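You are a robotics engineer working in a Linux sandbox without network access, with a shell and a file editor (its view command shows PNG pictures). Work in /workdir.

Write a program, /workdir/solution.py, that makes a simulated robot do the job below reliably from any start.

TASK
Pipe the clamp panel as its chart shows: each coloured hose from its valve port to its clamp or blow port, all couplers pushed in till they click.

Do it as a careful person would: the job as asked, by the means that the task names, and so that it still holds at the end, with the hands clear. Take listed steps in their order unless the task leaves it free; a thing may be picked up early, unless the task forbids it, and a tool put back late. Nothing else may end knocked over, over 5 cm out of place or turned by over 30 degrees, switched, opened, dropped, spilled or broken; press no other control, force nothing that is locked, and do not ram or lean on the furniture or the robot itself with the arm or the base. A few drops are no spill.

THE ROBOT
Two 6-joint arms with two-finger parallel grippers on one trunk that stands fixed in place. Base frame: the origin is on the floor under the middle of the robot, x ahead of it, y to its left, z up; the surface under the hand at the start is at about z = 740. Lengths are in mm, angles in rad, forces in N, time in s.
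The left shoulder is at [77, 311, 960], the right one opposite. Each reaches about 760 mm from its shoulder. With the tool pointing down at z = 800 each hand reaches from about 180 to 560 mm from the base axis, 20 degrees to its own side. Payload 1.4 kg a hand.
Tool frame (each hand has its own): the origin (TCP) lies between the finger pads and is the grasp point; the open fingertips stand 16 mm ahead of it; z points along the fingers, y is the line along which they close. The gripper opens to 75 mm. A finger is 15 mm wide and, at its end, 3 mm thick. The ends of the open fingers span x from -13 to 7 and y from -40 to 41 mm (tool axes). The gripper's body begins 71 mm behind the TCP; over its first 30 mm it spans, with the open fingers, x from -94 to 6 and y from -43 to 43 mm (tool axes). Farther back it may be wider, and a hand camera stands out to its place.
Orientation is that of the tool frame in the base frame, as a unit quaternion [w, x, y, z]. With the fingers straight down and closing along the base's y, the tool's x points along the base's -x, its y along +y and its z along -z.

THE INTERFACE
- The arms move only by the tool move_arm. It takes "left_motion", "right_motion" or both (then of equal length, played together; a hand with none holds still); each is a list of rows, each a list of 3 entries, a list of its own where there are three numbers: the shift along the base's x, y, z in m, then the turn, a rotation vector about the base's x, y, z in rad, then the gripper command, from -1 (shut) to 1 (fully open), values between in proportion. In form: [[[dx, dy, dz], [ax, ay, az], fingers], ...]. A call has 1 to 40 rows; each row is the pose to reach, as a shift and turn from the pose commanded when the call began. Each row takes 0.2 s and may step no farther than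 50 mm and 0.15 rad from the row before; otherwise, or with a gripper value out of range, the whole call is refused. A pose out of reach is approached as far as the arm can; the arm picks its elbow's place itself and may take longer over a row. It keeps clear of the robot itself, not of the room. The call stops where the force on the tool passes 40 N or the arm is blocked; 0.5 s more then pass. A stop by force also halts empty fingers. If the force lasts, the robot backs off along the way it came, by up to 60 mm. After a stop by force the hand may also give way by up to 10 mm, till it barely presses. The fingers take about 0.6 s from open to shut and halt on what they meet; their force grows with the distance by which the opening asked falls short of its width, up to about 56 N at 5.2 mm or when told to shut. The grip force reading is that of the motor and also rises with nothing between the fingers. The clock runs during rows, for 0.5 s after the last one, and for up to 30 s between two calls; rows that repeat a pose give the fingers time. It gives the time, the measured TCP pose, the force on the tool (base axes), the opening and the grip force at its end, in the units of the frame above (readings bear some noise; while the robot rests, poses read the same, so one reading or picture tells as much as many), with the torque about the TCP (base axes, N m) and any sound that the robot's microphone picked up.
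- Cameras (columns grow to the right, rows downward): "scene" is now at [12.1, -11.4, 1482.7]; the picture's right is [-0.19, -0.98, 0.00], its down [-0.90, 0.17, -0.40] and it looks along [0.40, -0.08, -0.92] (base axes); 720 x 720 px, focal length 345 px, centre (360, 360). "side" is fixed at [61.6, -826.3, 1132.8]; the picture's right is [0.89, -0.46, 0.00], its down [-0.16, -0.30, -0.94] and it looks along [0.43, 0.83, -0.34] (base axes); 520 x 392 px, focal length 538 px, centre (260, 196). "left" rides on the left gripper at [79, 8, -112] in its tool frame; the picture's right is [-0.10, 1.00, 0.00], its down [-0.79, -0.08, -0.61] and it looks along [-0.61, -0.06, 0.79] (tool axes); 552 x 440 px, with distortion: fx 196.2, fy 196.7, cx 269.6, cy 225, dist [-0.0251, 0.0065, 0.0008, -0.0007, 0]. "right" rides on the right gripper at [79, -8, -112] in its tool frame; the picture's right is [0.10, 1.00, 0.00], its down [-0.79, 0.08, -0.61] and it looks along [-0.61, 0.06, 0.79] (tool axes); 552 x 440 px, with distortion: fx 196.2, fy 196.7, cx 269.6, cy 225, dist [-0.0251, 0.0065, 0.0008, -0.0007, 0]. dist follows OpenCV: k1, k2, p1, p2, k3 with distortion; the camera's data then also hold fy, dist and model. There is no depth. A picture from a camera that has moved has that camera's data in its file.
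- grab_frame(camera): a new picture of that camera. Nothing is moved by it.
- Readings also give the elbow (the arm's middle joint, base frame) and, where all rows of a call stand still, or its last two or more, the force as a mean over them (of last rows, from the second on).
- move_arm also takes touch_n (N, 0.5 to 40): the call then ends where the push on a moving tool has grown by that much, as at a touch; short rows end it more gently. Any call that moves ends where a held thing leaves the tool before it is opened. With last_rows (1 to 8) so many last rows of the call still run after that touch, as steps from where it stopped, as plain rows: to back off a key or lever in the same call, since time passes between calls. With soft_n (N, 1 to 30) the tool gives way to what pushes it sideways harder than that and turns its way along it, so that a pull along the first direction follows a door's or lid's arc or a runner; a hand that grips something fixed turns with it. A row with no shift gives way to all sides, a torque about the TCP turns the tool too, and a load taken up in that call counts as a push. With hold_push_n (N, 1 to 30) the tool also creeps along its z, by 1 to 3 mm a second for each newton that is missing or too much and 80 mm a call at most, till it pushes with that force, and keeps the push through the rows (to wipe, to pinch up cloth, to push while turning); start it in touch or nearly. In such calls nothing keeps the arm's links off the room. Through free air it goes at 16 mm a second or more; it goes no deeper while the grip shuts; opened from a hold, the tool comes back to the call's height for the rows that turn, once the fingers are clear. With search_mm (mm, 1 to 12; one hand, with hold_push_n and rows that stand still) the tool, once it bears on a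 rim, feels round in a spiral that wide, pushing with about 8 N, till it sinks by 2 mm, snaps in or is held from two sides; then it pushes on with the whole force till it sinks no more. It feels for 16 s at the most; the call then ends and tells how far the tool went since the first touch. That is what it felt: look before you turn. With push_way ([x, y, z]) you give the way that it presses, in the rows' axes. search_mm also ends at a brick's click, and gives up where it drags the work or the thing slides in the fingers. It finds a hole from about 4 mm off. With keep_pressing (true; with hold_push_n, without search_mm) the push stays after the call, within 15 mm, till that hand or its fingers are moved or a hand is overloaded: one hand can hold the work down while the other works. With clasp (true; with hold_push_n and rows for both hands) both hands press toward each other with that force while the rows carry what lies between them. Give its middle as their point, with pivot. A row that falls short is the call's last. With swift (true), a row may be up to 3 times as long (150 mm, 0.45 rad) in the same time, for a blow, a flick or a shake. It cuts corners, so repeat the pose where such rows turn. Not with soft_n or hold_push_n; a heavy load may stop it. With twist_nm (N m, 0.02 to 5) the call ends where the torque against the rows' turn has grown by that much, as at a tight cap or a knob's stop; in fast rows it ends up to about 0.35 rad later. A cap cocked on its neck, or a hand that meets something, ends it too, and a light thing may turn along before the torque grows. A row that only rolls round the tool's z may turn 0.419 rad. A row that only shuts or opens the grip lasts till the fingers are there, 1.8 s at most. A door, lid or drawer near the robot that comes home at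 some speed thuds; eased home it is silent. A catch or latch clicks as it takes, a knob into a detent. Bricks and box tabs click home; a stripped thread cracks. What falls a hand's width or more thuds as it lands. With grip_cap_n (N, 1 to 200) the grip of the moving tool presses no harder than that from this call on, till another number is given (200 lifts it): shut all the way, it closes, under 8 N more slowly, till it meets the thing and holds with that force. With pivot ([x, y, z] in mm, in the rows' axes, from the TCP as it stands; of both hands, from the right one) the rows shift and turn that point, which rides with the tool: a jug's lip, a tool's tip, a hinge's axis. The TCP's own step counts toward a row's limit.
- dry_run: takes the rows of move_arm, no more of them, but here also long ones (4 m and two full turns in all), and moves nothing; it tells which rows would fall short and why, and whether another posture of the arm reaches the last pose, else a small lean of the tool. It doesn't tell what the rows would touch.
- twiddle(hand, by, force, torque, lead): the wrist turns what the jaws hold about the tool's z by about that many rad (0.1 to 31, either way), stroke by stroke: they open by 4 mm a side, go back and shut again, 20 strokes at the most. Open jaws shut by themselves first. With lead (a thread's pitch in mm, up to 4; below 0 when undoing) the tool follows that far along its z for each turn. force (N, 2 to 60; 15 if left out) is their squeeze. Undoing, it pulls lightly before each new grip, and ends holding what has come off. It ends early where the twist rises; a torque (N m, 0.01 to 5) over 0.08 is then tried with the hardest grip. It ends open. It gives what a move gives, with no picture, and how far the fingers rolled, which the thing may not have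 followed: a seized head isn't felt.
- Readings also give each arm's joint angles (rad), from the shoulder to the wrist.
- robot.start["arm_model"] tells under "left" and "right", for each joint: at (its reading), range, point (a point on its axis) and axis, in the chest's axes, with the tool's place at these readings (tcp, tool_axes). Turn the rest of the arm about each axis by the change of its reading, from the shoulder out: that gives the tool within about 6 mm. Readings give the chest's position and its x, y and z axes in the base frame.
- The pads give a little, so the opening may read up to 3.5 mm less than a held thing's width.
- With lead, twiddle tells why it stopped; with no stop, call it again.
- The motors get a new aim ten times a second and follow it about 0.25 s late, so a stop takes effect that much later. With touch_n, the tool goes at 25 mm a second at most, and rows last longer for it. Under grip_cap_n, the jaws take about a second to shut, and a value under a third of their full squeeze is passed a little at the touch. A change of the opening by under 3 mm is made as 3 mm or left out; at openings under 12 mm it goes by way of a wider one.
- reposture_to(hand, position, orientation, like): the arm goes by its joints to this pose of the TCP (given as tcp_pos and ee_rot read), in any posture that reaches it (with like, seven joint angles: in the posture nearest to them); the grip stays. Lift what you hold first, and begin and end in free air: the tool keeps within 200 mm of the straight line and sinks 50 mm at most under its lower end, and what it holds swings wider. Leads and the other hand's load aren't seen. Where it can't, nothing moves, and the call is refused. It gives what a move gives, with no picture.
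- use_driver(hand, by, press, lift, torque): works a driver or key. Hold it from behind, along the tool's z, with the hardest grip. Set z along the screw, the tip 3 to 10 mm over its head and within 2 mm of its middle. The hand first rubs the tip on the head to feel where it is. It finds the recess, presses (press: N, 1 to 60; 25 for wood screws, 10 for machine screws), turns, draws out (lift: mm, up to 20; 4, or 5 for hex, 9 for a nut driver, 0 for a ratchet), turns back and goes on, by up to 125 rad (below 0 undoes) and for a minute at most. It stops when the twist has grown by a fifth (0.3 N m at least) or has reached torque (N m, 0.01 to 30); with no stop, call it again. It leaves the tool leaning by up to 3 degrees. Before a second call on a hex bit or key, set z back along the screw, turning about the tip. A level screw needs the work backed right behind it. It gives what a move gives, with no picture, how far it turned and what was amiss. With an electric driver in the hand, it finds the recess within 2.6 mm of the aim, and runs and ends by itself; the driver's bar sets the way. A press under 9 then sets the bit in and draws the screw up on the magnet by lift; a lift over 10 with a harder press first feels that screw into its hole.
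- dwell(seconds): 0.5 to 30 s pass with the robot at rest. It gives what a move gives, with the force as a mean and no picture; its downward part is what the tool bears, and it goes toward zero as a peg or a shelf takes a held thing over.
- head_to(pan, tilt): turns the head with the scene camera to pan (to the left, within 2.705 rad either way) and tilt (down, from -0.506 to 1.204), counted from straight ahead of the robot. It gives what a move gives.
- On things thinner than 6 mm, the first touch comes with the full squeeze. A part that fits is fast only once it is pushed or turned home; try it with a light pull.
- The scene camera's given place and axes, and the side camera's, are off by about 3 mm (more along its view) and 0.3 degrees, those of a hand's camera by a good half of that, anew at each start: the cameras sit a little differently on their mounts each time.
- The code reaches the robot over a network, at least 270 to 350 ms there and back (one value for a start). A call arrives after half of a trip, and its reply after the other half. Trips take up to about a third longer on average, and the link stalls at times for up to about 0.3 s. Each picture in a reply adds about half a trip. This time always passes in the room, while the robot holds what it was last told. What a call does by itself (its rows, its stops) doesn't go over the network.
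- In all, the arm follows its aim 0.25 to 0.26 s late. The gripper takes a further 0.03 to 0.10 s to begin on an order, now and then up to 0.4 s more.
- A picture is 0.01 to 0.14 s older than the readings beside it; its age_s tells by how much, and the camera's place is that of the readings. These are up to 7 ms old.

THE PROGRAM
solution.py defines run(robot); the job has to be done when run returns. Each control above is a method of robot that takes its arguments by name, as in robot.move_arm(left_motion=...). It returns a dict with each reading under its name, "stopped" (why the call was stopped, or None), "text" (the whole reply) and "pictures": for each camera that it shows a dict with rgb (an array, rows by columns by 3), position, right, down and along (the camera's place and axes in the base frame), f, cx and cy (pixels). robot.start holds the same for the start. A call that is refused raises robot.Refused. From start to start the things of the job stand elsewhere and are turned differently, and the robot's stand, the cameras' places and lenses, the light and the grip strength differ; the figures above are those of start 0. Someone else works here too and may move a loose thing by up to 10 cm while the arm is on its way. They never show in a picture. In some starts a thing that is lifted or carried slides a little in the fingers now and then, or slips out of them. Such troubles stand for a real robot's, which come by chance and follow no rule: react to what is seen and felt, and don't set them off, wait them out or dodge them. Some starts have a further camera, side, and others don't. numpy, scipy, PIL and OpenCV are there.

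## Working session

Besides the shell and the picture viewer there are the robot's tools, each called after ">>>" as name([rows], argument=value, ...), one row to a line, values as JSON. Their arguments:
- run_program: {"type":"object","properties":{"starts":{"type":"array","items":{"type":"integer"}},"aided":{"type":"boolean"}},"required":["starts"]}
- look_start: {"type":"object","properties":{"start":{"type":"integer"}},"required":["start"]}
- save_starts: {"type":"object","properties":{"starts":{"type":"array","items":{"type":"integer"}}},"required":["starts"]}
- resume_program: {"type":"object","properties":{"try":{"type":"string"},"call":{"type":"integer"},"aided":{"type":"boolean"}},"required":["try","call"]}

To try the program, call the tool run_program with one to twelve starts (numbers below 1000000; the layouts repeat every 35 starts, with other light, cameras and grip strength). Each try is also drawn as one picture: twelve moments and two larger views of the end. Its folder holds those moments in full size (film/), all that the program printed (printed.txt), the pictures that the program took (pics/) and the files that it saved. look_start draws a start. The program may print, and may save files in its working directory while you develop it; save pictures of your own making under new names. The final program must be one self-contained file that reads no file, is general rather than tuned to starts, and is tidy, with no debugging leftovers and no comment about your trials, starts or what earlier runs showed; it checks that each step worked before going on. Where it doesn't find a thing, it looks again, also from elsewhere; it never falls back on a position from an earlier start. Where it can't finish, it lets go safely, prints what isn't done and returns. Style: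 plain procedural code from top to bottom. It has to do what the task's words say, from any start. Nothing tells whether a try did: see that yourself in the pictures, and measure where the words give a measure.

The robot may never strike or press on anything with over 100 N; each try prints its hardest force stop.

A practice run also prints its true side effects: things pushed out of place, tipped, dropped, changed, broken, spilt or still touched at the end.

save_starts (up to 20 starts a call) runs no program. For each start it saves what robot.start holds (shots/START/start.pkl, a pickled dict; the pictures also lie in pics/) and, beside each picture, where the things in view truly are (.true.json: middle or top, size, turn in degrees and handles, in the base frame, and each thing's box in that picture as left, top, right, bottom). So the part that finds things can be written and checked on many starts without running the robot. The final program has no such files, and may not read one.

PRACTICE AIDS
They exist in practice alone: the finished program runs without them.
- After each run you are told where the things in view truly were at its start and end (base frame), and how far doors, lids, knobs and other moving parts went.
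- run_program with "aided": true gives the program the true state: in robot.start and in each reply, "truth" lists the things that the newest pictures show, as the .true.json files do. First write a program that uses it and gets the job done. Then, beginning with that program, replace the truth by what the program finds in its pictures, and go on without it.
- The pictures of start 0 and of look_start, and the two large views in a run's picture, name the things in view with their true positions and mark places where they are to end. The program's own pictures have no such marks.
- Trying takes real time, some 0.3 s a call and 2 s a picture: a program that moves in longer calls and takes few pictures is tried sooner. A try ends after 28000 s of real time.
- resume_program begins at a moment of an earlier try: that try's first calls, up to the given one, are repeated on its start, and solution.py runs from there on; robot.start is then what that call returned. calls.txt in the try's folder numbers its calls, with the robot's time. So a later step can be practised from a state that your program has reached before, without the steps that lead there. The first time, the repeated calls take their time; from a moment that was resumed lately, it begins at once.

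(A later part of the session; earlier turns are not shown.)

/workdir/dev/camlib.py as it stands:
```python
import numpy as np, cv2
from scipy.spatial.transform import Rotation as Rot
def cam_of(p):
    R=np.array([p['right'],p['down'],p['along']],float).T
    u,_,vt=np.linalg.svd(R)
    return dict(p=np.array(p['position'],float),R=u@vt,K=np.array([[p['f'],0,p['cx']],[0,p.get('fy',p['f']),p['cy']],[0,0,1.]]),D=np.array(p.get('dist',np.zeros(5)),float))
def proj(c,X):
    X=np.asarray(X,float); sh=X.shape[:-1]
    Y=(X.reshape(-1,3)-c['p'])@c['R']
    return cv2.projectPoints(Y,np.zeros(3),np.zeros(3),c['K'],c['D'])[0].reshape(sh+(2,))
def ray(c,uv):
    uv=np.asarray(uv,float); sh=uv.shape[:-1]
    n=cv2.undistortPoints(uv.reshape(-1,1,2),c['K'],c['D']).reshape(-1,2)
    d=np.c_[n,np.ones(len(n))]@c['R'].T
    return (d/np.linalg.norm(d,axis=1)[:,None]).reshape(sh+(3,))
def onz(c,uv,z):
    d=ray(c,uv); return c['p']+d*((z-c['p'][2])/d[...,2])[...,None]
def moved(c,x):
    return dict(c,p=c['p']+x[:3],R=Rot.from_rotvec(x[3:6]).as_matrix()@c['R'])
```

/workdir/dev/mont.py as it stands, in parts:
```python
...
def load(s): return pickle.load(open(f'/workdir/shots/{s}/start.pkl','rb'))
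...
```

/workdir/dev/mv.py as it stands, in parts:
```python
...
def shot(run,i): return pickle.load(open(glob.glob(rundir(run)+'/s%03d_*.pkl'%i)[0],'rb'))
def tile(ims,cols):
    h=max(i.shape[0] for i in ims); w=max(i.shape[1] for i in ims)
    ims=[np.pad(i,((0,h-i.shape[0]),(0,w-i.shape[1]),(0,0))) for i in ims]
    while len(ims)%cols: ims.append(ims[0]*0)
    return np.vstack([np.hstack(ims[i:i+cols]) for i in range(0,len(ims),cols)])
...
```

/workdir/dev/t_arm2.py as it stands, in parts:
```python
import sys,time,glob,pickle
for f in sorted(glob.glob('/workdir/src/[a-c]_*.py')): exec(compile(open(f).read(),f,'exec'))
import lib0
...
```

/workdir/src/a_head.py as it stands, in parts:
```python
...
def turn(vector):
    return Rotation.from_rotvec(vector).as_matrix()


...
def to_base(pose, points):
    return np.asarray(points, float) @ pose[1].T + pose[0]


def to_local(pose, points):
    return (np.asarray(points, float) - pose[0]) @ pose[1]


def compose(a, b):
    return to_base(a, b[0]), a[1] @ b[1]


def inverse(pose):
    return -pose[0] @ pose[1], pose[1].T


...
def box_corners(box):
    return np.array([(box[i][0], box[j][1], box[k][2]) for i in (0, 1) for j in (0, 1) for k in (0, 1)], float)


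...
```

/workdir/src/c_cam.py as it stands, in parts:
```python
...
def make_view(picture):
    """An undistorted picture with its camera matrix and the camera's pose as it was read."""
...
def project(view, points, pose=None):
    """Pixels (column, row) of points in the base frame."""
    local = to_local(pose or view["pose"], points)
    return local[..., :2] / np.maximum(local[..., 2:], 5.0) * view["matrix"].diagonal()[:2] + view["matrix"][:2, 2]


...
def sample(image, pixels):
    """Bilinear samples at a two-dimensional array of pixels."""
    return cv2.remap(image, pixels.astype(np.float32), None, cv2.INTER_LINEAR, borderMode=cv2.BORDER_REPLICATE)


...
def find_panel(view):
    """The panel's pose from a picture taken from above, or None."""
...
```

```bash
cd /workdir && ls shots/12 shots/12/pics && python3 -c "
import json
t=json.load(open('shots/12/pics/000_scene.true.json'))
print(type(t)); 
for x in (t if isinstance(t,list) else t.get('things',t)): print(x)
"; cat dev/e8.py; cat runs/010_start12/printed.txt | cut -c1-220; cat dev/rect.py dev/mont.py; python3 -c "import torch" ; python3 -c "import numpy,scipy,cv2;print(numpy.__version__,scipy.__version__,cv2.__version__)"
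```

```text
shots/12:
pics
start.pkl

shots/12/pics:
000_left.json
000_left.png
000_left.true.json
000_right.json
000_right.png
000_right.true.json
000_scene.json
000_scene.png
000_scene.true.json
000_side.json
000_side.png
000_side.true.json
<class 'dict'>
{'name': 'red air hose', 'centre': [371.0, -314.0, 745.0], 'corners': [[262.0, -275.0, 748.0], [482.0, -347.0, 748.0], [482.0, -347.0, 748.0], [262.0, -275.0, 748.0]], 'top_z': 748.0, 'box': [483, 328, 499, 414]}
{'name': 'red coupler', 'centre': [505.0, -354.0, 748.0], 'size': [15.0, 15.0, 40.0], 'yaw': -108.0, 'tilt': 90, 'foot_top_z': [740.0, 755.0], 'box': [495, 313, 503, 330]}
{'name': 'red coupler', 'centre': [239.0, -267.0, 748.0], 'size': [15.0, 15.0, 40.0], 'yaw': -108.0, 'tilt': 90, 'foot_top_z': [740.0, 755.0], 'box': [478, 414, 487, 435]}
{'name': 'blue air hose', 'centre': [387.0, 180.0, 745.0], 'corners': [[271.0, 185.0, 748.0], [503.0, 168.0, 748.0], [503.0, 168.0, 748.0], [271.0, 185.0, 748.0]], 'top_z': 748.0, 'box': [269, 322, 288, 412]}
{'name': 'blue coupler', 'centre': [527.0, 166.0, 748.0], 'size': [15.0, 15.0, 40.0], 'yaw': -94.0, 'tilt': 90, 'foot_top_z': [740.0, 755.0], 'box': [284, 307, 292, 324]}
{'name': 'blue coupler', 'centre': [247.0, 186.0, 748.0], 'size': [15.0, 15.0, 40.0], 'yaw': -94.0, 'tilt': 90, 'foot_top_z': [740.0, 755.0], 'box': [264, 411, 273, 433]}
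{'name': 'yellow air hose', 'centre': [378.0, -236.0, 745.0], 'corners': [[267.0, -203.0, 748.0], [492.0, -261.0, 748.0], [492.0, -261.0, 748.0], [267.0, -203.0, 748.0]], 'top_z': 748.0, 'box': [449, 361, 463, 412]}
{'name': 'yellow coupler', 'centre': [515.0, -267.0, 748.0], 'size': [15.0, 15.0, 40.0], 'yaw': -104.0, 'tilt': 90, 'foot_top_z': [740.0, 755.0]}
{'name': 'yellow coupler', 'centre': [244.0, -197.0, 748.0], 'size': [15.0, 15.0, 40.0], 'yaw': -104.0, 'tilt': 90, 'foot_top_z': [740.0, 755.0], 'box': [444, 412, 454, 433]}
{'name': 'green air hose', 'centre': [459.0, 300.0, 745.0], 'corners': [[343.0, 305.0, 748.0], [574.0, 287.0, 748.0], [574.0, 287.0, 748.0], [343.0, 305.0, 748.0]], 'top_z': 748.0, 'box': [219, 305, 242, 381]}
{'name': 'green coupler', 'centre': [598.0, 285.0, 748.0], 'size': [15.0, 15.0, 40.0], 'yaw': -95.0, 'tilt': 90, 'foot_top_z': [740.0, 755.0]}
{'name': 'green coupler', 'centre': [319.0, 307.0, 748.0], 'size': [15.0, 15.0, 40.0], 'yaw': -95.0, 'tilt': 90, 'foot_top_z': [740.0, 755.0], 'box': [212, 381, 223, 401]}
{'name': 'black air hose', 'centre': [453.0, 245.0, 745.0], 'corners': [[337.0, 250.0, 748.0], [569.0, 230.0, 748.0], [569.0, 230.0, 748.0], [337.0, 250.0, 748.0]], 'top_z': 748.0, 'box': [243, 318, 259, 384]}
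{'name': 'black coupler', 'centre': [593.0, 228.0, 748.0], 'size': [15.0, 15.0, 40.0], 'yaw': -95.0, 'tilt': 90, 'foot_top_z': [740.0, 755.0]}
{'name': 'black coupler', 'centre': [314.0, 252.0, 748.0], 'size': [15.0, 15.0, 40.0], 'yaw': -95.0, 'tilt': 90, 'foot_top_z': [740.0, 755.0], 'box': [237, 383, 247, 404]}
{'name': 'black knurled nut', 'centre': [290.0, -455.0, 748.0], 'size': [28.0, 28.0, 17.0], 'yaw': -90.0, 'tilt': 0, 'foot_top_z': [740.0, 757.0], 'box': [557, 395, 573, 409]}
from scipy.optimize import least_squares
def run(robot):
    begin(robot); h='right'
    snap('side'); tr()
    rel(h,[0,0,12]); CMD[h]=pose(h); P,R=pose(h)
    fw=np.array([np.cos(1.22),np.sin(1.22),0]); lf=np.array([-fw[1],fw[0],0])
    D=[]
    for a in np.arange(0,6.28,0.5):
        line(h,P,Rot.from_rotvec(0.12*np.array([np.cos(a),np.sin(a),0])).as_matrix()@R); D.append((pose(h)[1],held(h)['tilt']))
    d0=R.T@[0,0,-1]
    s=least_squares(lambda x:[np.degrees(np.arccos(-(M@unit(d0+x))[2]))-t for M,t in D]+[x@d0*100],np.array([0.01,0.01,0]))
    d=unit(d0+s.x); print('axis in tool',d,'in base',R@d,np.round(s.fun,1))
    R=Rot.align_vectors([[0,0,-1]],[R@d])[0].as_matrix()@R
    for name,w in (('0',0*fw),('roll3',3*fw),('roll-3',-3*fw),('pitch3',3*lf),('pitch-3',-3*lf),('roll6',6*fw),('pitch6',6*lf),('pitch-6',-6*lf),('0',0*fw)):
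        M=Rot.from_rotvec(np.radians(w)).as_matrix()@R
        line(h,P,M)
        for i in range(3):
            line(h,CMD[h][0]+np.array([419.7,-54.3,789.5])-20*(M@d)-held(h)['centre'])
        p0=CMD[h][0]; a=pose(h)[0]; print(name,held(h)['centre'],held(h)['tilt'])
        line(h,p0-[0,0,5])
        for f in (2,2,4,6,9)+((12,15,18,21,24,27) if name=='0' and len(LOG)>40 else ()):
            me=pose(h); pp,RR=lean_for(h,[0,0,-f],me[0]+fw*8-[0,0,35])
            line(h,np.r_[p0[:2],me[0][2]-1]+pp-me[0],RR@me[1].T@M,n=2)
            t=held(h); print('    ',f,np.round(pose(h)[0]-a,1),t['centre'],t['tilt'],S['r']['right_force'],S['r'].get('heard'))
        line(h,np.r_[p0[:2],pose(h)[0][2]],M)
        line(h,p0+[0,0,12],M,n=3); print('   out',held(h)['centre'],S['r']['right_force'])
    end()
   truth [([419.0, -54.0, 808.0], -21.0, 5), ([462.0, 135.0, 759.0], -10.0, 45)]
axis in tool [ 0.831794   -0.07864869  0.54948442] in base [ 0.0787401  -0.01952332 -0.99670399] [ 0.4  0.3 -0.   0.5 -0.1  0.5  0.3 -0.2  0.  -0.1  0.1  0.2 -0.2 -0. ]
0 [420.0, -54.0, 809.0] 0
     2 [-0.6 -0.3 -4.9] [420.0, -54.0, 805.0] 0 [-2.0, 0.5, 0.9] None
     2 [-0.6 -0.3 -5.3] [420.0, -55.0, 805.0] 0 [-2.3, -0.8, 4.4] None
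     4 [-1.1 -0.9 -6.3] [420.0, -55.0, 804.0] 0 [-1.3, 0.2, 3.7] None
     6 [-0.9 -2.  -7.7] [420.0, -55.0, 803.0] 0 [-0.4, 1.2, 5.3] None
     9 [ -1.   -2.4 -10.7] [420.0, -55.0, 801.0] 1 [1.1, 4.7, 2.2] None
   out [420.0, -55.0, 820.0] [-0.5, 0.9, -2.9]
roll3 [421.0, -55.0, 809.0] 3
     2 [-0.1  0.  -4.2] [421.0, -55.0, 805.0] 3 [-1.7, -0.1, 1.1] None
     2 [-0.1  0.  -4.2] [421.0, -55.0, 805.0] 3 [-0.7, 1.2, 1.1] None
     4 [-0.4 -0.9 -5.5] [421.0, -55.0, 804.0] 3 [1.3, 0.2, 3.4] None
     6 [-0.4 -1.7 -6.9] [421.0, -55.0, 803.0] 3 [-2.0, 0.4, 5.6] None
     9 [-0.4 -2.5 -9.9] [421.0, -55.0, 801.0] 2 [1.4, 4.0, 5.0] None
   out [420.0, -55.0, 819.0] [1.8, 0.3, 0.1]
roll-3 [418.0, -54.0, 809.0] 3
     2 [ 0.4 -0.2 -4.4] [419.0, -54.0, 805.0] 3 [1.1, 0.1, 0.1] None
     2 [ 0.7 -0.4 -4.4] [419.0, -54.0, 805.0] 3 [1.4, 1.0, 0.2] None
     4 [ 0.8 -1.5 -5.3] [419.0, -54.0, 804.0] 3 [1.0, 0.6, 3.4] None
     6 [ 0.2 -1.3 -6.6] [419.0, -55.0, 804.0] 3 [-1.0, -0.5, 4.2] None
     9 [ 0.6 -2.8 -9.7] [419.0, -55.0, 801.0] 4 [2.7, 0.7, 5.4] None
   out [418.0, -53.0, 819.0] [1.2, 1.1, -2.8]
pitch3 [420.0, -53.0, 809.0] 3
     2 [-0.6 -0.7 -4.2] [420.0, -54.0, 805.0] 3 [1.7, 0.3, 0.9] None
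     2 [-0.6 -0.7 -4.3] [420.0, -54.0, 805.0] 3 [0.8, 0.4, 0.8] None
     4 [-0.6 -1.5 -4.9] [420.0, -54.0, 805.0] 3 [4.6, 0.9, 1.9] None
     6 [-0.3 -2.1 -5.8] [420.0, -54.0, 804.0] 3 [2.9, 0.7, 2.0] None
     9 [-0.5 -3.2 -7.5] [420.0, -54.0, 804.0] 3 [2.8, 1.7, 6.2] None
   out [419.0, -55.0, 819.0] [-3.6, -0.1, -0.1]
pitch-3 [419.0, -56.0, 808.0] 3
     2 [ 0.4 -0.7 -3.9] [419.0, -56.0, 805.0] 3 [1.4, 1.2, 1.1] None
     2 [ 0.3 -0.2 -4.5] [419.0, -56.0, 805.0] 3 [-0.5, -0.8, 2.9] None
     4 [ 0.5 -0.9 -5.5] [419.0, -56.0, 804.0] 3 [-2.4, -1.0, 4.1] None
     6 [ 0.2 -0.9 -7. ] [419.0, -56.0, 803.0] 3 [-2.8, -1.5, 7.0] None
     9 [ 0.5 -1.9 -9.8] [419.0, -56.0, 801.0] 3 [0.8, 2.1, 6.8] None
   out [420.0, -55.0, 819.0] [-0.2, 0.2, -3.6]
roll6 [423.0, -56.0, 810.0] 6
     2 [-0.8  0.  -4.9] [422.0, -55.0, 805.0] 6 [1.4, 0.4, 1.7] None
     2 [-0.6 -0.2 -5.1] [422.0, -55.0, 805.0] 6 [-3.5, -0.2, 2.8] None
     4 [-0.7 -1.3 -6.2] [422.0, -55.0, 804.0] 6 [-2.1, 0.0, 3.9] None
     6 [-1.  -1.1 -7.9] [422.0, -56.0, 803.0] 6 [-2.2, 0.6, 5.4] None
     9 [-0.9 -1.8 -9.4] [422.0, -56.0, 802.0] 6 [0.5, 0.4, 8.6] None
   out [423.0, -55.0, 819.0] [-0.5, 0.3, -2.6]
pitch6 [422.0, -51.0, 810.0] 6
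     2 [-1.2 -0.7 -4.5] [420.0, -53.0, 805.0] 6 [0.0, -0.1, -1.0] None
     2 [-0.6 -1.2 -5. ] [421.0, -53.0, 805.0] 6 [-5.2, -2.0, 3.7] None
     4 [-1.6 -1.8 -6.3] [420.0, -53.0, 804.0] 7 [0.3, -0.8, 4.4] None
     6 [-1.6 -2.5 -7.5] [420.0, -53.0, 803.0] 7 [-0.4, -0.1, 6.0] None
     9 [-1.5 -3.1 -9.1] [421.0, -53.0, 803.0] 6 [1.1, 0.1, 7.2] None
   out [422.0, -52.0, 819.0] [0.1, 1.2, -4.4]
pitch-6 [419.0, -57.0, 809.0] 6
     2 [ 1.  -0.6 -4.5] [420.0, -56.0, 805.0] 6 [-1.0, 0.0, 1.0] None
     2 [ 1.  -0.3 -4.8] [420.0, -56.0, 805.0] 6 [-2.6, -1.1, 3.0] None
     4 [ 0.4 -0.4 -6. ] [420.0, -57.0, 804.0] 6 [-2.1, 0.1, 5.5] None
     6 [ 0.5 -2.  -7.3] [419.0, -57.0, 803.0] 6 [1.0, 1.5, 5.1] None
     9 [ 0.4 -1.7 -8.7] [419.0, -57.0, 803.0] 6 [-0.1, -0.1, 8.2] None
   out [420.0, -56.0, 819.0] [3.1, 3.3, -3.6]
0 [420.0, -54.0, 810.0] 0
     2 [ 0.1 -0.3 -5. ] [420.0, -54.0, 805.0] 0 [1.5, 0.0, 1.2] None
     2 [ 0.1 -0.3 -5. ] [420.0, -54.0, 805.0] 0 [1.5, 0.7, 1.6] None
     4 [ 0.  -1.5 -6. ] [420.0, -55.0, 804.0] 0 [-0.2, 0.0, 3.4] None
     6 [-0.4 -1.7 -7.3] [420.0, -55.0, 804.0] 0 [1.5, 1.2, 4.7] None
     9 [  0.1  -3.1 -10.3] [420.0, -55.0, 801.0] 1 [2.5, 2.4, 4.3] None
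     12 [ -1.3  -3.6 -13.9] [420.0, -55.0, 799.0] 1 [2.4, 2.0, 7.9] None
     15 [ -1.9  -4.4 -16.5] [420.0, -55.0, 798.0] 1 [-0.9, 1.6, 16.3] None
     18 [ -2.6  -4.6 -21. ] [420.0, -55.0, 794.0] 1 [-0.6, 0.5, 16.8] snap
     21 [ -5.2  -6.  -25.3] [420.0, -55.0, 794.0] 1 [-1.9, -0.7, 21.7] None
     24 [ -6.8  -5.7 -27.8] [420.0, -55.0, 794.0] 1 [-4.1, -1.9, 29.5] None
     27 [ -7.2  -5.7 -28.8] [420.0, -55.0, 794.0] 0 [-4.7, -3.4, 36.4] None
   out [421.0, -54.0, 819.0] [-0.5, 1.0, -1.9]
from camlib import *
from mv import *
from lib0 import qmat
def rect(c,rgb,O,U,V,ur,vr,s=3,gamma=0.55,grid=20):
    u=np.arange(ur[0],ur[1],1/s); v=np.arange(vr[0],vr[1],1/s)
    G=np.asarray(O,float)+u[None,:,None]*np.asarray(U,float)+v[:,None,None]*np.asarray(V,float)
    m=proj(c,G).astype(np.float32); t=cv2.remap(rgb,m[...,0],m[...,1],cv2.INTER_CUBIC)
    t=(255*(t/255.)**gamma).astype(np.uint8)
    if grid:
        o=t.copy()
        for a in range(-1000,1000,grid):
            x=int((a-ur[0])*s); cv2.line(o,(x,0),(x,5000),(0,255,0)); y=int((a-vr[0])*s); cv2.line(o,(0,y),(5000,y),(0,255,0))
        t=cv2.addWeighted(t,.75,o,.25,0)
        for a in range(-1000,1000,grid):
            cv2.putText(t,str(a),(int((a-ur[0])*s),10),0,.35,(255,255,0)); cv2.putText(t,str(a),(0,int((a-vr[0])*s)),0,.35,(255,255,0))
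    return t
if __name__=='__main__':
    ims=[]
    for i,ax,off in ((59,0,8),(60,1,5),(61,1,5)):
        d=shot(11,i); c=cam_of(d['pic']); p=np.array(d['r']['right_tcp_pos']); R=qmat(d['r']['right_ee_rot'])
        print(R.T@(c['p']-p))
        O=p+(R[:,1]*-off if ax==0 else R[:,0]*off)
        ims.append(rect(c,d['pic']['rgb'],O,R[:,ax],R[:,2],(-130,120) if ax==0 else (-70,70),(-160,40)))
    d=shot(5,4); c=cam_of(d['pic']); p=np.array(d['r']['right_tcp_pos']); R=qmat(d['r']['right_ee_rot'])
    a=rect(c,d['pic']['rgb'],p,R[:,0],R[:,2],(-130,120),(-300,40),s=2)
    X,C,O=pickle.load(open('ba.pkl','rb'))
    b=rect(C[0],shot(3,0)['pic']['rgb'],[0,0,893],[0,-1,0],[-1,0,0],(-420,420),(-200,140),s=1.3,grid=40)
    cv2.imwrite('../view/a.png',tile([np.hstack(ims),np.hstack([a,np.pad(b,((0,a.shape[0]-b.shape[0]),(0,0),(0,0)))])],1)[:,:,::-1])
import pickle,cv2,numpy as np,sys
def load(s): return pickle.load(open(f'/workdir/shots/{s}/start.pkl','rb'))
if __name__=='__main__':
    for g in range(2):
        ims=[]
        for s in range(g*9,g*9+9):
            d=load(s); im=d['pictures']['scene']['rgb'][80:480,110:610].copy()
            cv2.putText(im,str(s),(5,25),0,0.8,(255,255,0),2)
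            ims.append(im)
        M=np.vstack([np.hstack(ims[i*3:i*3+3]) for i in range(3)])
        cv2.imwrite(f'view/m{g}.png',M[:,:,::-1])
2.3.5 1.16.1 4.12.0Traceback (most recent call last):
  File "<string>", line 1, in <module>
    import torch
ModuleNotFoundError: No module named 'torch'
```

```bash
cd /workdir/dev && cat > t_lay.py <<'EOF'
import sys,time,glob,pickle
for f in sorted(glob.glob('/workdir/src/[a-c]_*.py')): exec(compile(open(f).read(),f,'exec'))
from mont import load
from mv import tile
np.set_printoptions(precision=1,suppress=True,linewidth=220)
ims=[];P={}
for s in range(35):
    d=load(s); v=make_view(d['pictures']['scene']); panel=find_panel(v)
    print(s,None if panel is None else (panel[0][:2],round(np.degrees(np.arctan2(panel[1][1,0],panel[1][0,0])),1)),d['head pan, tilt'],d['left_tcp_pos'],d['right_tcp_pos'],list(d['pictures']))
    P[s]=panel
    if panel is None: continue
    xs,ys=np.arange(420,-220,-2.8),np.arange(500,-600,-2.8)
    g=np.stack(np.broadcast_arrays(xs[:,None],ys[None,:],0),-1)
    t=sample(v['rgb'],project(v,to_base(panel,g))).astype(np.uint8)
    for y in range(-600,501,100):
        for x in range(-200,401,100): cv2.circle(t,(int((500-y)/2.8),int((420-x)/2.8)),1,(255,0,255),-1)
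    cv2.putText(t,str(s),(4,16),0,.6,(255,255,0),2); ims.append(t)
pickle.dump(P,open('panels.pkl','wb'))
cv2.imwrite('../view/a.png',tile(ims[:25],5)[:,:,::-1])
EOF
python3 t_lay.py
```

```text
0 (array([358.8, -59.3]), np.float64(-0.0)) [-0.192, 1.157] [265.2, 459.4, 1013.1] [293.7, -158.6, 974.3] ['scene', 'right', 'left', 'side']
1 (array([352.9, -17.6]), np.float64(0.1)) [0.03, 1.121] [337.1, 206.6, 974.1] [267.2, -59.4, 974.0] ['scene', 'right', 'left', 'side']
2 (array([349.6,  -8.7]), np.float64(0.0)) [-0.01, 1.098] [299.9, 145.8, 1011.3] [316.9, -107.7, 974.2] ['scene', 'right', 'left', 'side']
3 (array([354.4,  -8.2]), np.float64(-0.1)) [0.04, 1.031] [241.5, 483.8, 1005.9] [266.9, -60.5, 1014.0] ['scene', 'right', 'left', 'side']
4 (array([348.1, -56.9]), np.float64(-0.0)) [-0.265, 1.072] [264.8, 458.9, 973.9] [305.1, -135.5, 1000.2] ['scene', 'right', 'left', 'side']
5 (array([348.5,  -8.4]), np.float64(0.1)) [0.04, 1.1] [326.4, 223.6, 1011.8] [264.1, -71.6, 974.1] ['scene', 'right', 'left', 'side']
6 (array([351. , -60.6]), np.float64(0.2)) [-0.094, 1.063] [263.3, 455.8, 1002.9] [301.2, -144.0, 1012.0] ['scene', 'right', 'left', 'side']
7 (array([348. , -10.2]), np.float64(-0.1)) [-0.073, 0.99] [241.8, 483.7, 973.4] [263.4, -73.1, 974.2] ['scene', 'right', 'left', 'side']
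8 (array([348.6,  91.8]), np.float64(-0.1)) [0.211, 1.086] [317.2, 281.2, 1001.3] [271.9, -21.5, 974.3] ['scene', 'right', 'left', 'side']
9 (array([354.7,  -7.6]), np.float64(-0.2)) [-0.038, 1.11] [331.5, 213.7, 974.3] [266.8, -62.1, 974.2] ['scene', 'right', 'left', 'side']
10 (array([351.4,  44.2]), np.float64(0.2)) [0.124, 1.136] [311.4, 242.1, 1019.5] [271.7, -34.2, 974.0] ['scene', 'right', 'left', 'side']
11 (array([346.6, -52.5]), np.float64(-0.1)) [-0.129, 1.157] [298.3, 151.0, 1014.3] [257.9, -467.9, 974.1] ['scene', 'right', 'left', 'side']
12 (array([353. ,  -4.4]), np.float64(-0.2)) [-0.012, 1.094] [343.1, 194.5, 974.4] [312.6, -116.3, 995.4] ['scene', 'right', 'left', 'side']
13 (array([353.6, -10.9]), np.float64(-0.2)) [0.124, 1.115] [324.5, 227.3, 973.8] [316.5, -104.3, 974.6] ['scene', 'right', 'left', 'side']
14 (array([350.7, -59.3]), np.float64(-0.3)) [-0.14, 1.114] [265.1, 459.3, 974.2] [252.2, -102.8, 1011.6] ['scene', 'right', 'left', 'side']
15 (array([352.6, -10.2]), np.float64(-0.1)) [0.03, 1.098] [337.0, 205.2, 974.3] [317.9, -102.9, 974.0] ['scene', 'right', 'left', 'side']
16 (array([348.9,  38.7]), np.float64(-0.1)) [0.01, 1.201] [216.8, 507.7, 974.1] [270.6, -40.9, 974.3] ['scene', 'right', 'left', 'side']
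17 (array([356.6,  42.9]), np.float64(-0.0)) [0.251, 1.121] [326.2, 220.2, 974.5] [272.9, -17.7, 974.1] ['scene', 'right', 'left', 'side']
18 (array([355.1, -61.9]), np.float64(-0.1)) [-0.089, 1.107] [306.4, 133.0, 974.4] [303.5, -139.8, 974.1] ['scene', 'right', 'left', 'side']
19 (array([348.6,  -3. ]), np.float64(0.2)) [0.017, 1.124] [326.9, 222.2, 1004.5] [265.4, -67.8, 1005.0] ['scene', 'right', 'left', 'side']
20 (array([355. , -11.2]), np.float64(-0.1)) [0.066, 1.117] [241.2, 483.1, 1014.3] [311.7, -118.7, 974.5] ['scene', 'right', 'left', 'side']
21 (array([346.6,  -7.2]), np.float64(-0.1)) [0.012, 1.162] [241.7, 484.8, 1008.9] [311.3, -121.6, 974.2] ['scene', 'right', 'left', 'side']
22 (array([356.1,  -9.1]), np.float64(-0.0)) [-0.117, 1.171] [330.6, 216.3, 974.0] [278.6, -439.5, 972.7] ['scene', 'right', 'left', 'side']
23 (array([352.6,  39.9]), np.float64(-0.1)) [0.154, 1.127] [332.6, 211.0, 995.9] [268.0, -55.9, 974.1] ['scene', 'right', 'left', 'side']
24 (array([352.2,  -7.6]), np.float64(0.1)) [-0.012, 1.201] [241.3, 483.4, 1008.5] [264.3, -68.6, 1014.2] ['scene', 'right', 'left', 'side']
25 (array([354. ,  41.9]), np.float64(0.2)) [0.244, 1.147] [333.6, 210.6, 974.4] [271.5, -33.9, 974.2] ['scene', 'right', 'left', 'side']
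26 (array([351.8, -14.8]), np.float64(-0.1)) [-0.047, 1.08] [241.3, 483.8, 973.4] [312.5, -117.0, 974.5] ['scene', 'right', 'left', 'side']
27 (array([357.3,  -7.4]), np.float64(0.1)) [0.01, 1.117] [284.1, 176.1, 996.0] [315.8, -111.4, 974.2] ['scene', 'right', 'left', 'side']
28 (array([344.7,  -4.1]), np.float64(0.1)) [0.096, 1.098] [331.9, 213.9, 974.1] [267.0, -59.4, 974.5] ['scene', 'right', 'left', 'side']
29 (array([354.5,  -4.3]), np.float64(-0.2)) [-0.103, 1.133] [279.2, 181.8, 1015.8] [319.0, -99.5, 974.3] ['scene', 'right', 'left', 'side']
30 (array([301.8, -60.9]), np.float64(0.1)) [-0.117, 1.15] [265.4, 458.3, 972.9] [296.8, -151.9, 974.2] ['scene', 'right', 'left', 'side']
31 (array([299.5,  42.4]), np.float64(-0.2)) [0.154, 1.15] [330.1, 306.9, 1010.4] [268.5, -52.9, 974.0] ['scene', 'right', 'left', 'side']
32 (array([349.8, -62.5]), np.float64(-0.1)) [-0.169, 0.993] [265.8, 459.9, 972.9] [311.8, -120.3, 974.5] ['scene', 'right', 'left', 'side']
33 (array([347.9, -54.1]), np.float64(0.1)) [-0.042, 0.974] [263.5, 456.4, 1026.0] [311.3, -120.5, 973.9] ['scene', 'right', 'left', 'side']
34 (array([352.5,  -4.8]), np.float64(-0.3)) [0.038, 1.079] [343.1, 193.8, 974.3] [315.4, -109.0, 974.4] ['scene', 'right', 'left', 'side']
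```

View /workdir/view/a.png

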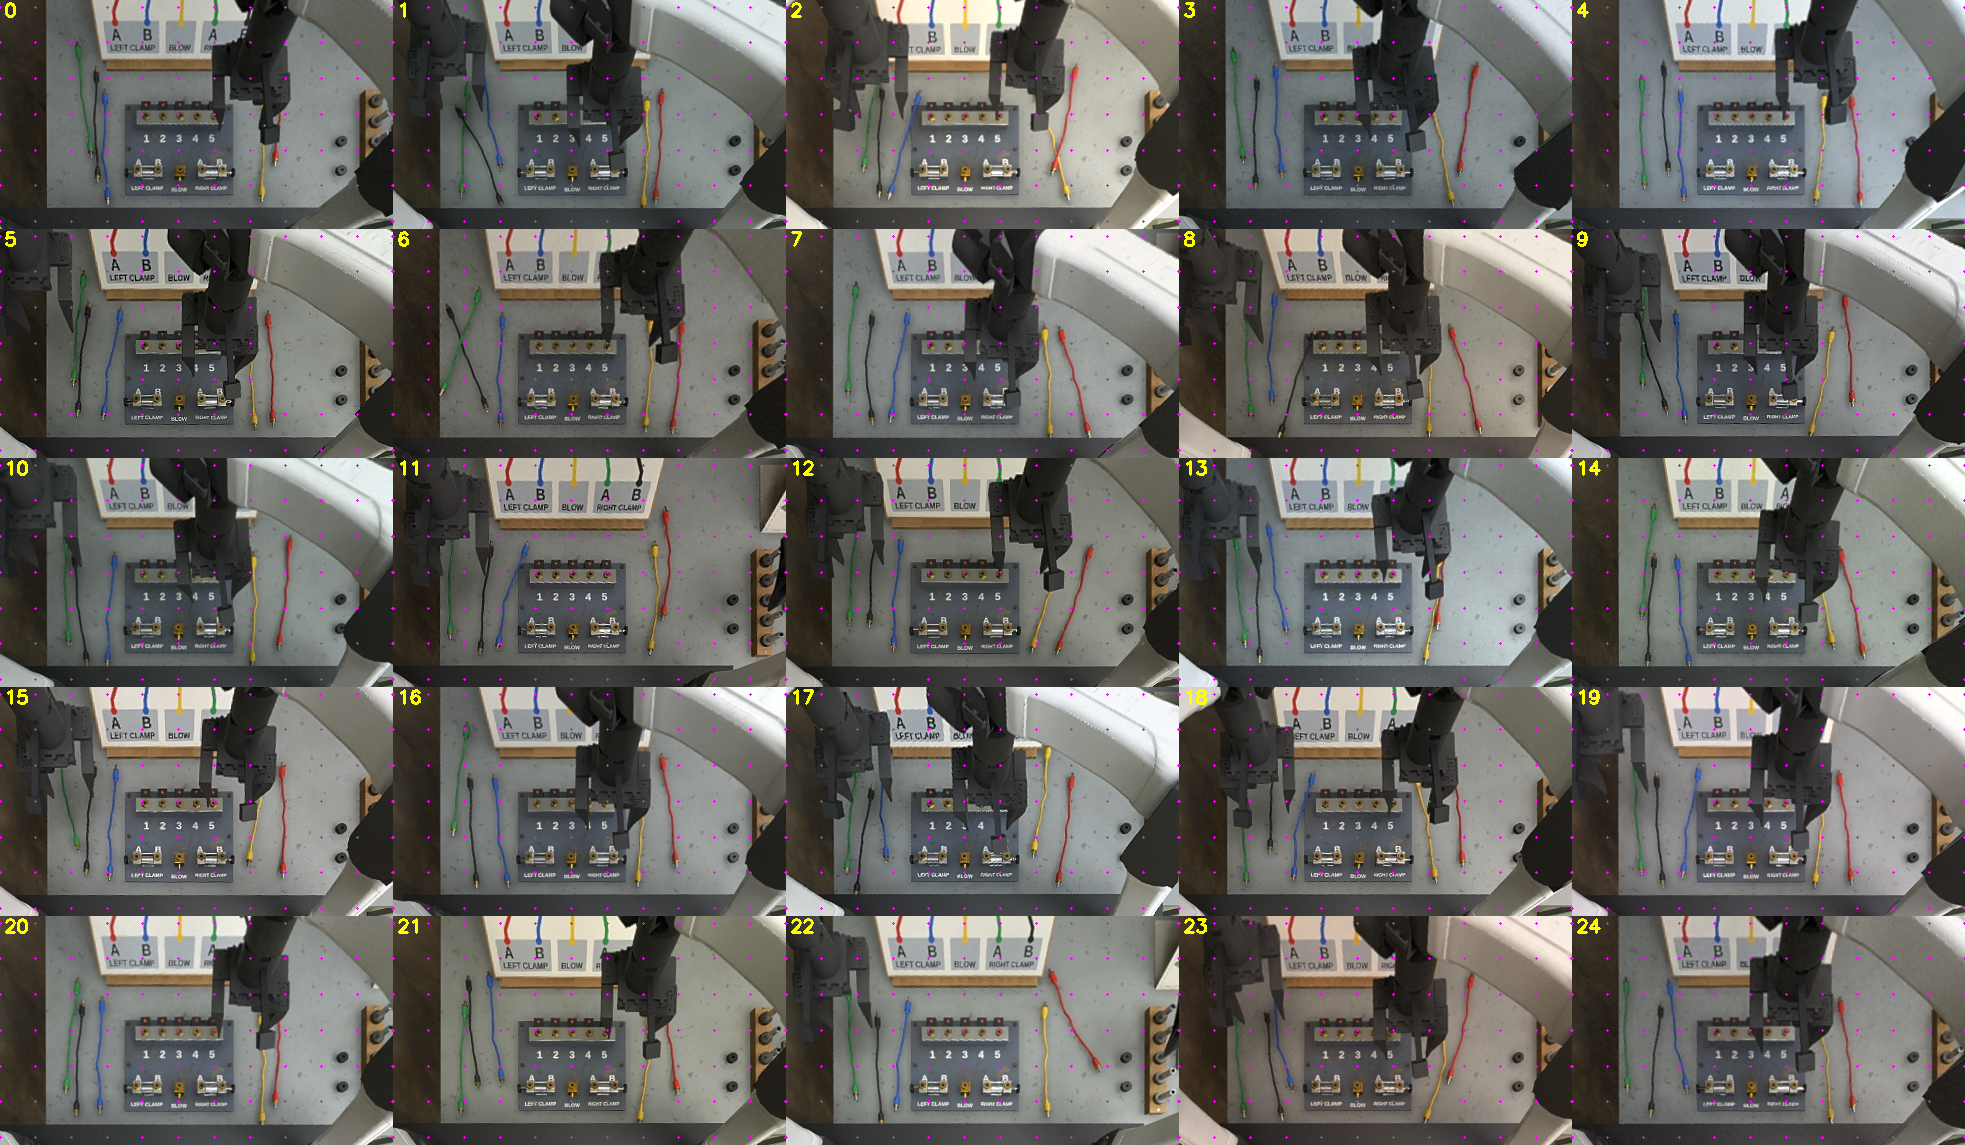

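```bash
cd /workdir/dev && python3 - <<'EOF'
from mont import load
from mv import *
import json
ims=[]
g=lambda im:(255*(im/255.)**0.6).astype(np.uint8)
for s in (30,31):
    d=load(s); ims+= [g(d['pictures']['scene']['rgb'][140:580,84:636]),g(d['pictures']['side']['rgb']),g(d['pictures']['right']['rgb'])]
    for x in json.load(open(f'../shots/{s}/pics/000_scene.true.json'))['things']:
        if 'coupler' in x['name']: print(s,x['name'],x['centre'],x['yaw'])
ims+=[g(shot('11.12',i)['pic']['rgb']) for i in (26,33,6)]
cv2.imwrite('../view/a.png',tile(ims,3)[:,:,::-1])
EOF
```

```text
30 red coupler [506.0, -301.0, 748.0] -88.0
30 red coupler [226.0, -310.0, 748.0] -88.0
30 blue coupler [470.0, 142.0, 748.0] -87.0
30 blue coupler [190.0, 127.0, 748.0] -87.0
30 yellow coupler [453.0, -268.0, 748.0] -93.0
30 yellow coupler [173.0, -253.0, 748.0] -93.0
30 green coupler [488.0, 269.0, 748.0] -84.0
30 green coupler [209.0, 242.0, 748.0] -84.0
30 black coupler [465.0, 180.0, 748.0] -92.0
30 black coupler [185.0, 189.0, 748.0] -92.0
31 red coupler [452.0, -298.0, 748.0] -108.0
31 red coupler [186.0, -209.0, 748.0] -108.0
31 blue coupler [525.0, 290.0, 748.0] -77.0
31 blue coupler [252.0, 225.0, 748.0] -77.0
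31 yellow coupler [513.0, -214.0, 748.0] -100.0
31 yellow coupler [237.0, -165.0, 748.0] -100.0
31 green coupler [516.0, 343.0, 748.0] -96.0
31 green coupler [237.0, 372.0, 748.0] -96.0
31 black coupler [477.0, 241.0, 748.0] -105.0
31 black coupler [205.0, 304.0, 748.0] -102.0
```

View /workdir/view/a.png

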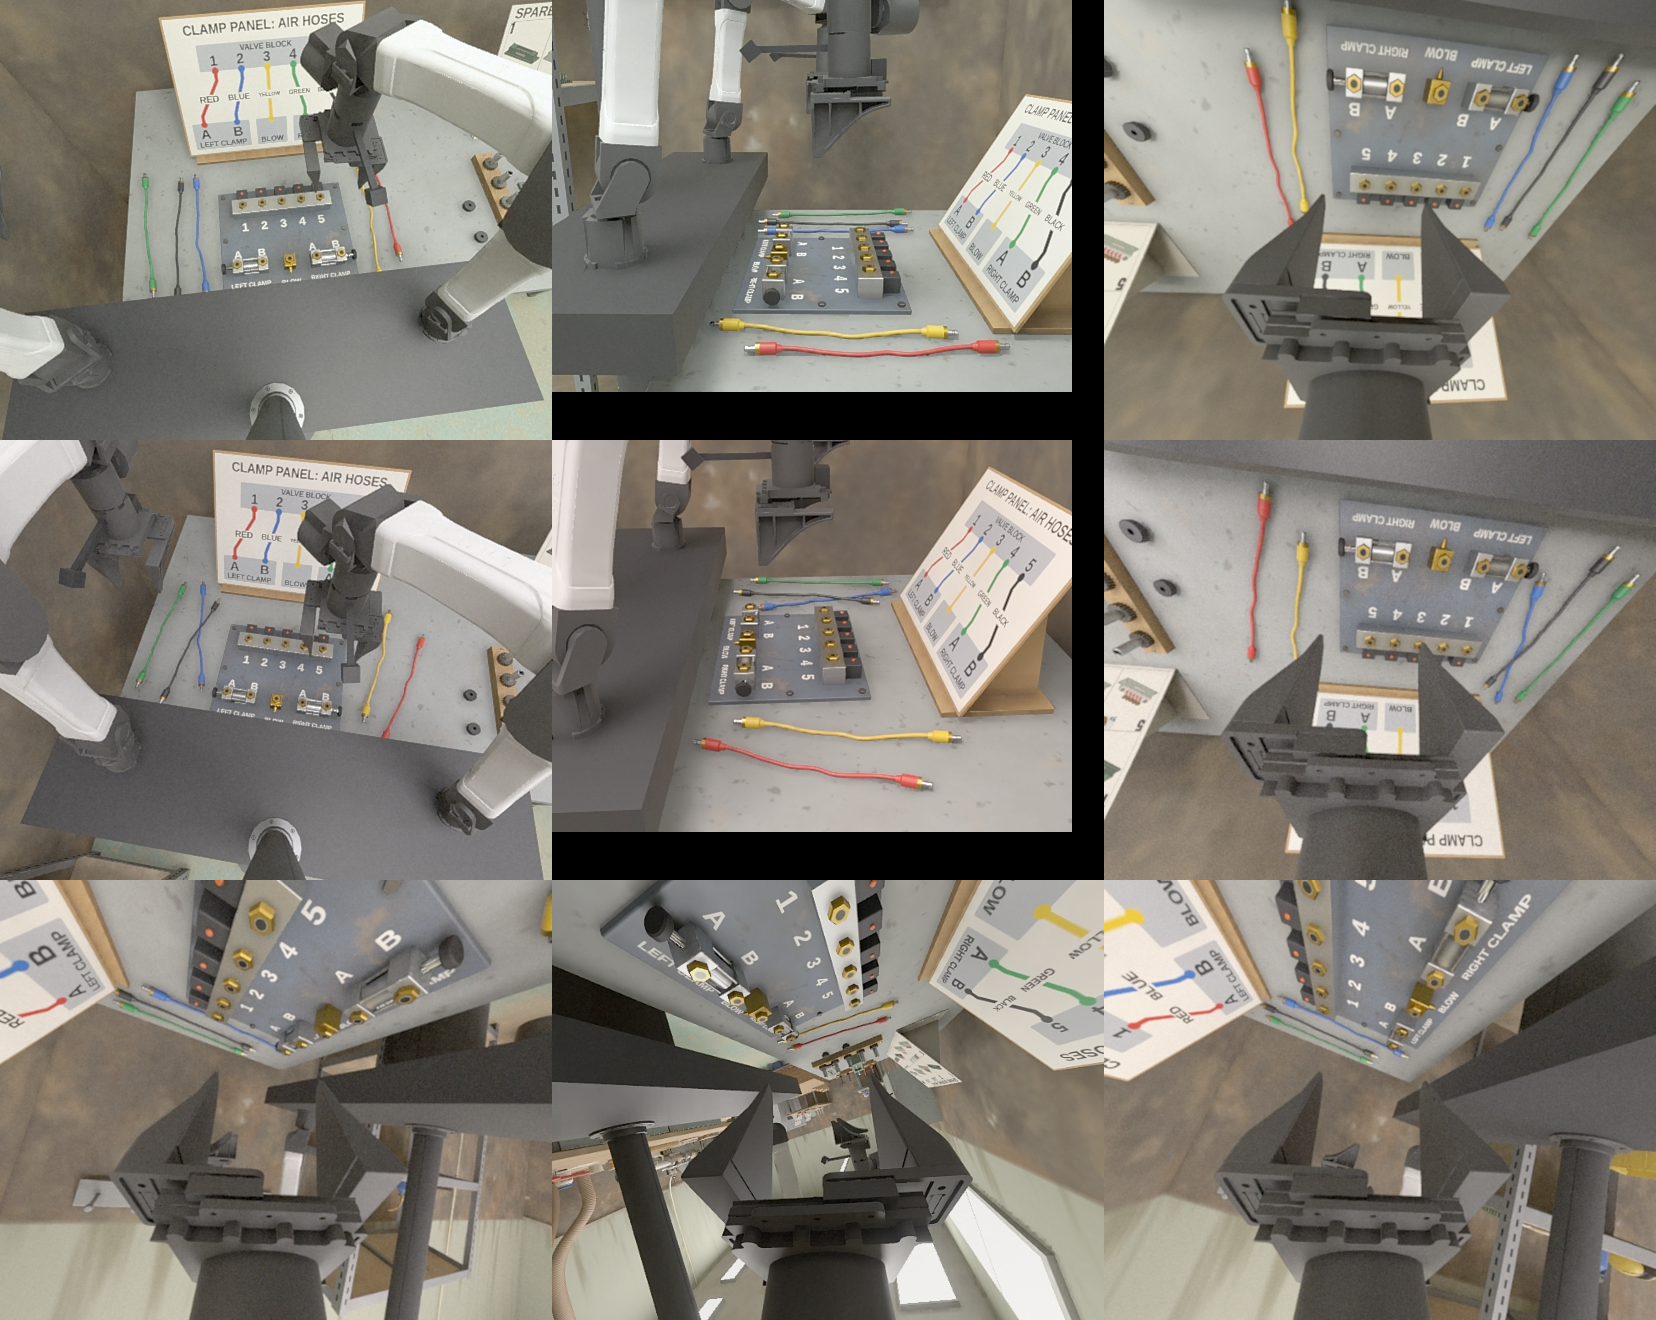

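```bash
cd /workdir/dev && cat > t_ov.py <<'EOF'
import sys,time,glob,pickle
for f in sorted(glob.glob('/workdir/src/[a-c]_*.py')): exec(compile(open(f).read(),f,'exec'))
from mv import shot,tile
from mont import load
D=pickle.load(open('reg.pkl','rb'))
def seg(im,v,a,b,c,z):
    P=np.linspace(a,b,60); ok=to_local(v['pose'],P)[:,2]>10
    for p in project(v,P[ok]): 
        if np.abs(p).max()<3000: cv2.circle(im,(int((p[0]+.5)*z),int((p[1]+.5)*z)),1,c,-1)
def box(im,v,C,c,z):
    for i in range(8):
        for b in (1,2,4):
            if not i&b: seg(im,v,C[i],C[i|b],c,z)
def draw(v,true,z=1.5):
    im=cv2.resize((255*(v['rgb']/255)**.6).astype(np.uint8),None,fx=z,fy=z,interpolation=cv2.INTER_CUBIC)
    box(im,v,box_corners(((-80,-410,853),(155,410,893))),(255,0,0),z)
    ch=compose(true,(np.array([226,0,12.]),turn([0,np.radians(30),0])))
    box(im,v,to_base(ch,box_corners(((0,-215,0),(5,215,310)))),(0,255,0),z)
    box(im,v,to_base(true,box_corners(((220,-200,0),(400,200,12)))),(0,0,255),z)
    return im
panel,R=D['11.12']; true=(np.array([350,-10,740.]),np.eye(3)); ims=[]
for r in R:
    if r['i'] in (26,33,1):
        v=make_view(shot('11.12',r['i'])['pic']); v['pose']=compose(true,compose(inverse(panel),r['pose'])); ims.append(draw(v,true))
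ims.append(draw(make_view(load(31)['pictures']['side']),(np.array([300,40,740.]),np.eye(3))))
cv2.imwrite('../view/a.png',tile(ims,2)[:,:,::-1])
EOF
python3 t_ov.py
```

```text
(no output)
```

View /workdir/view/a.png

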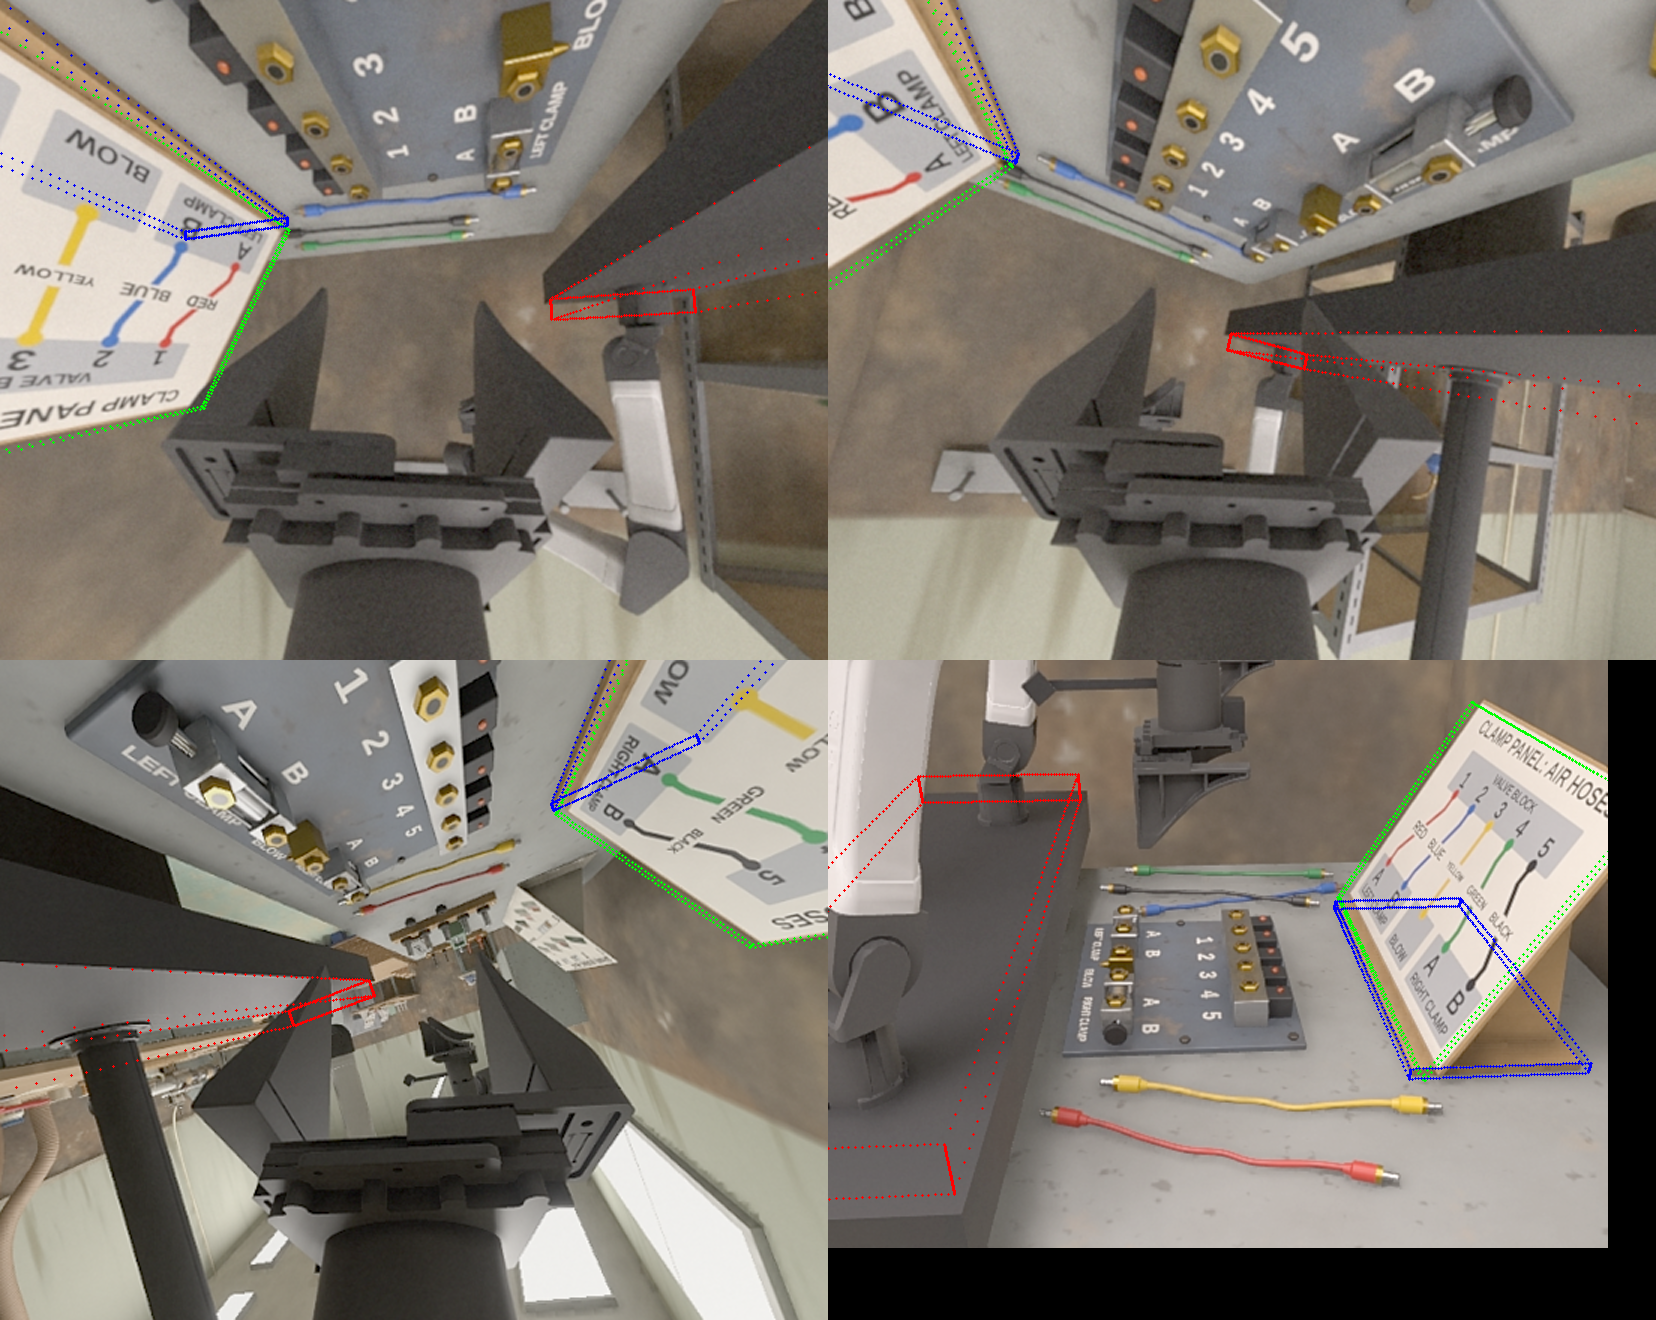

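```bash
cd /workdir/dev && sed -i 's/((-80,-410,853),(155,410,893))/((-85,-440,803),(163,440,853))/' t_ov.py && python3 t_ov.py
```

```text
(no output)
```

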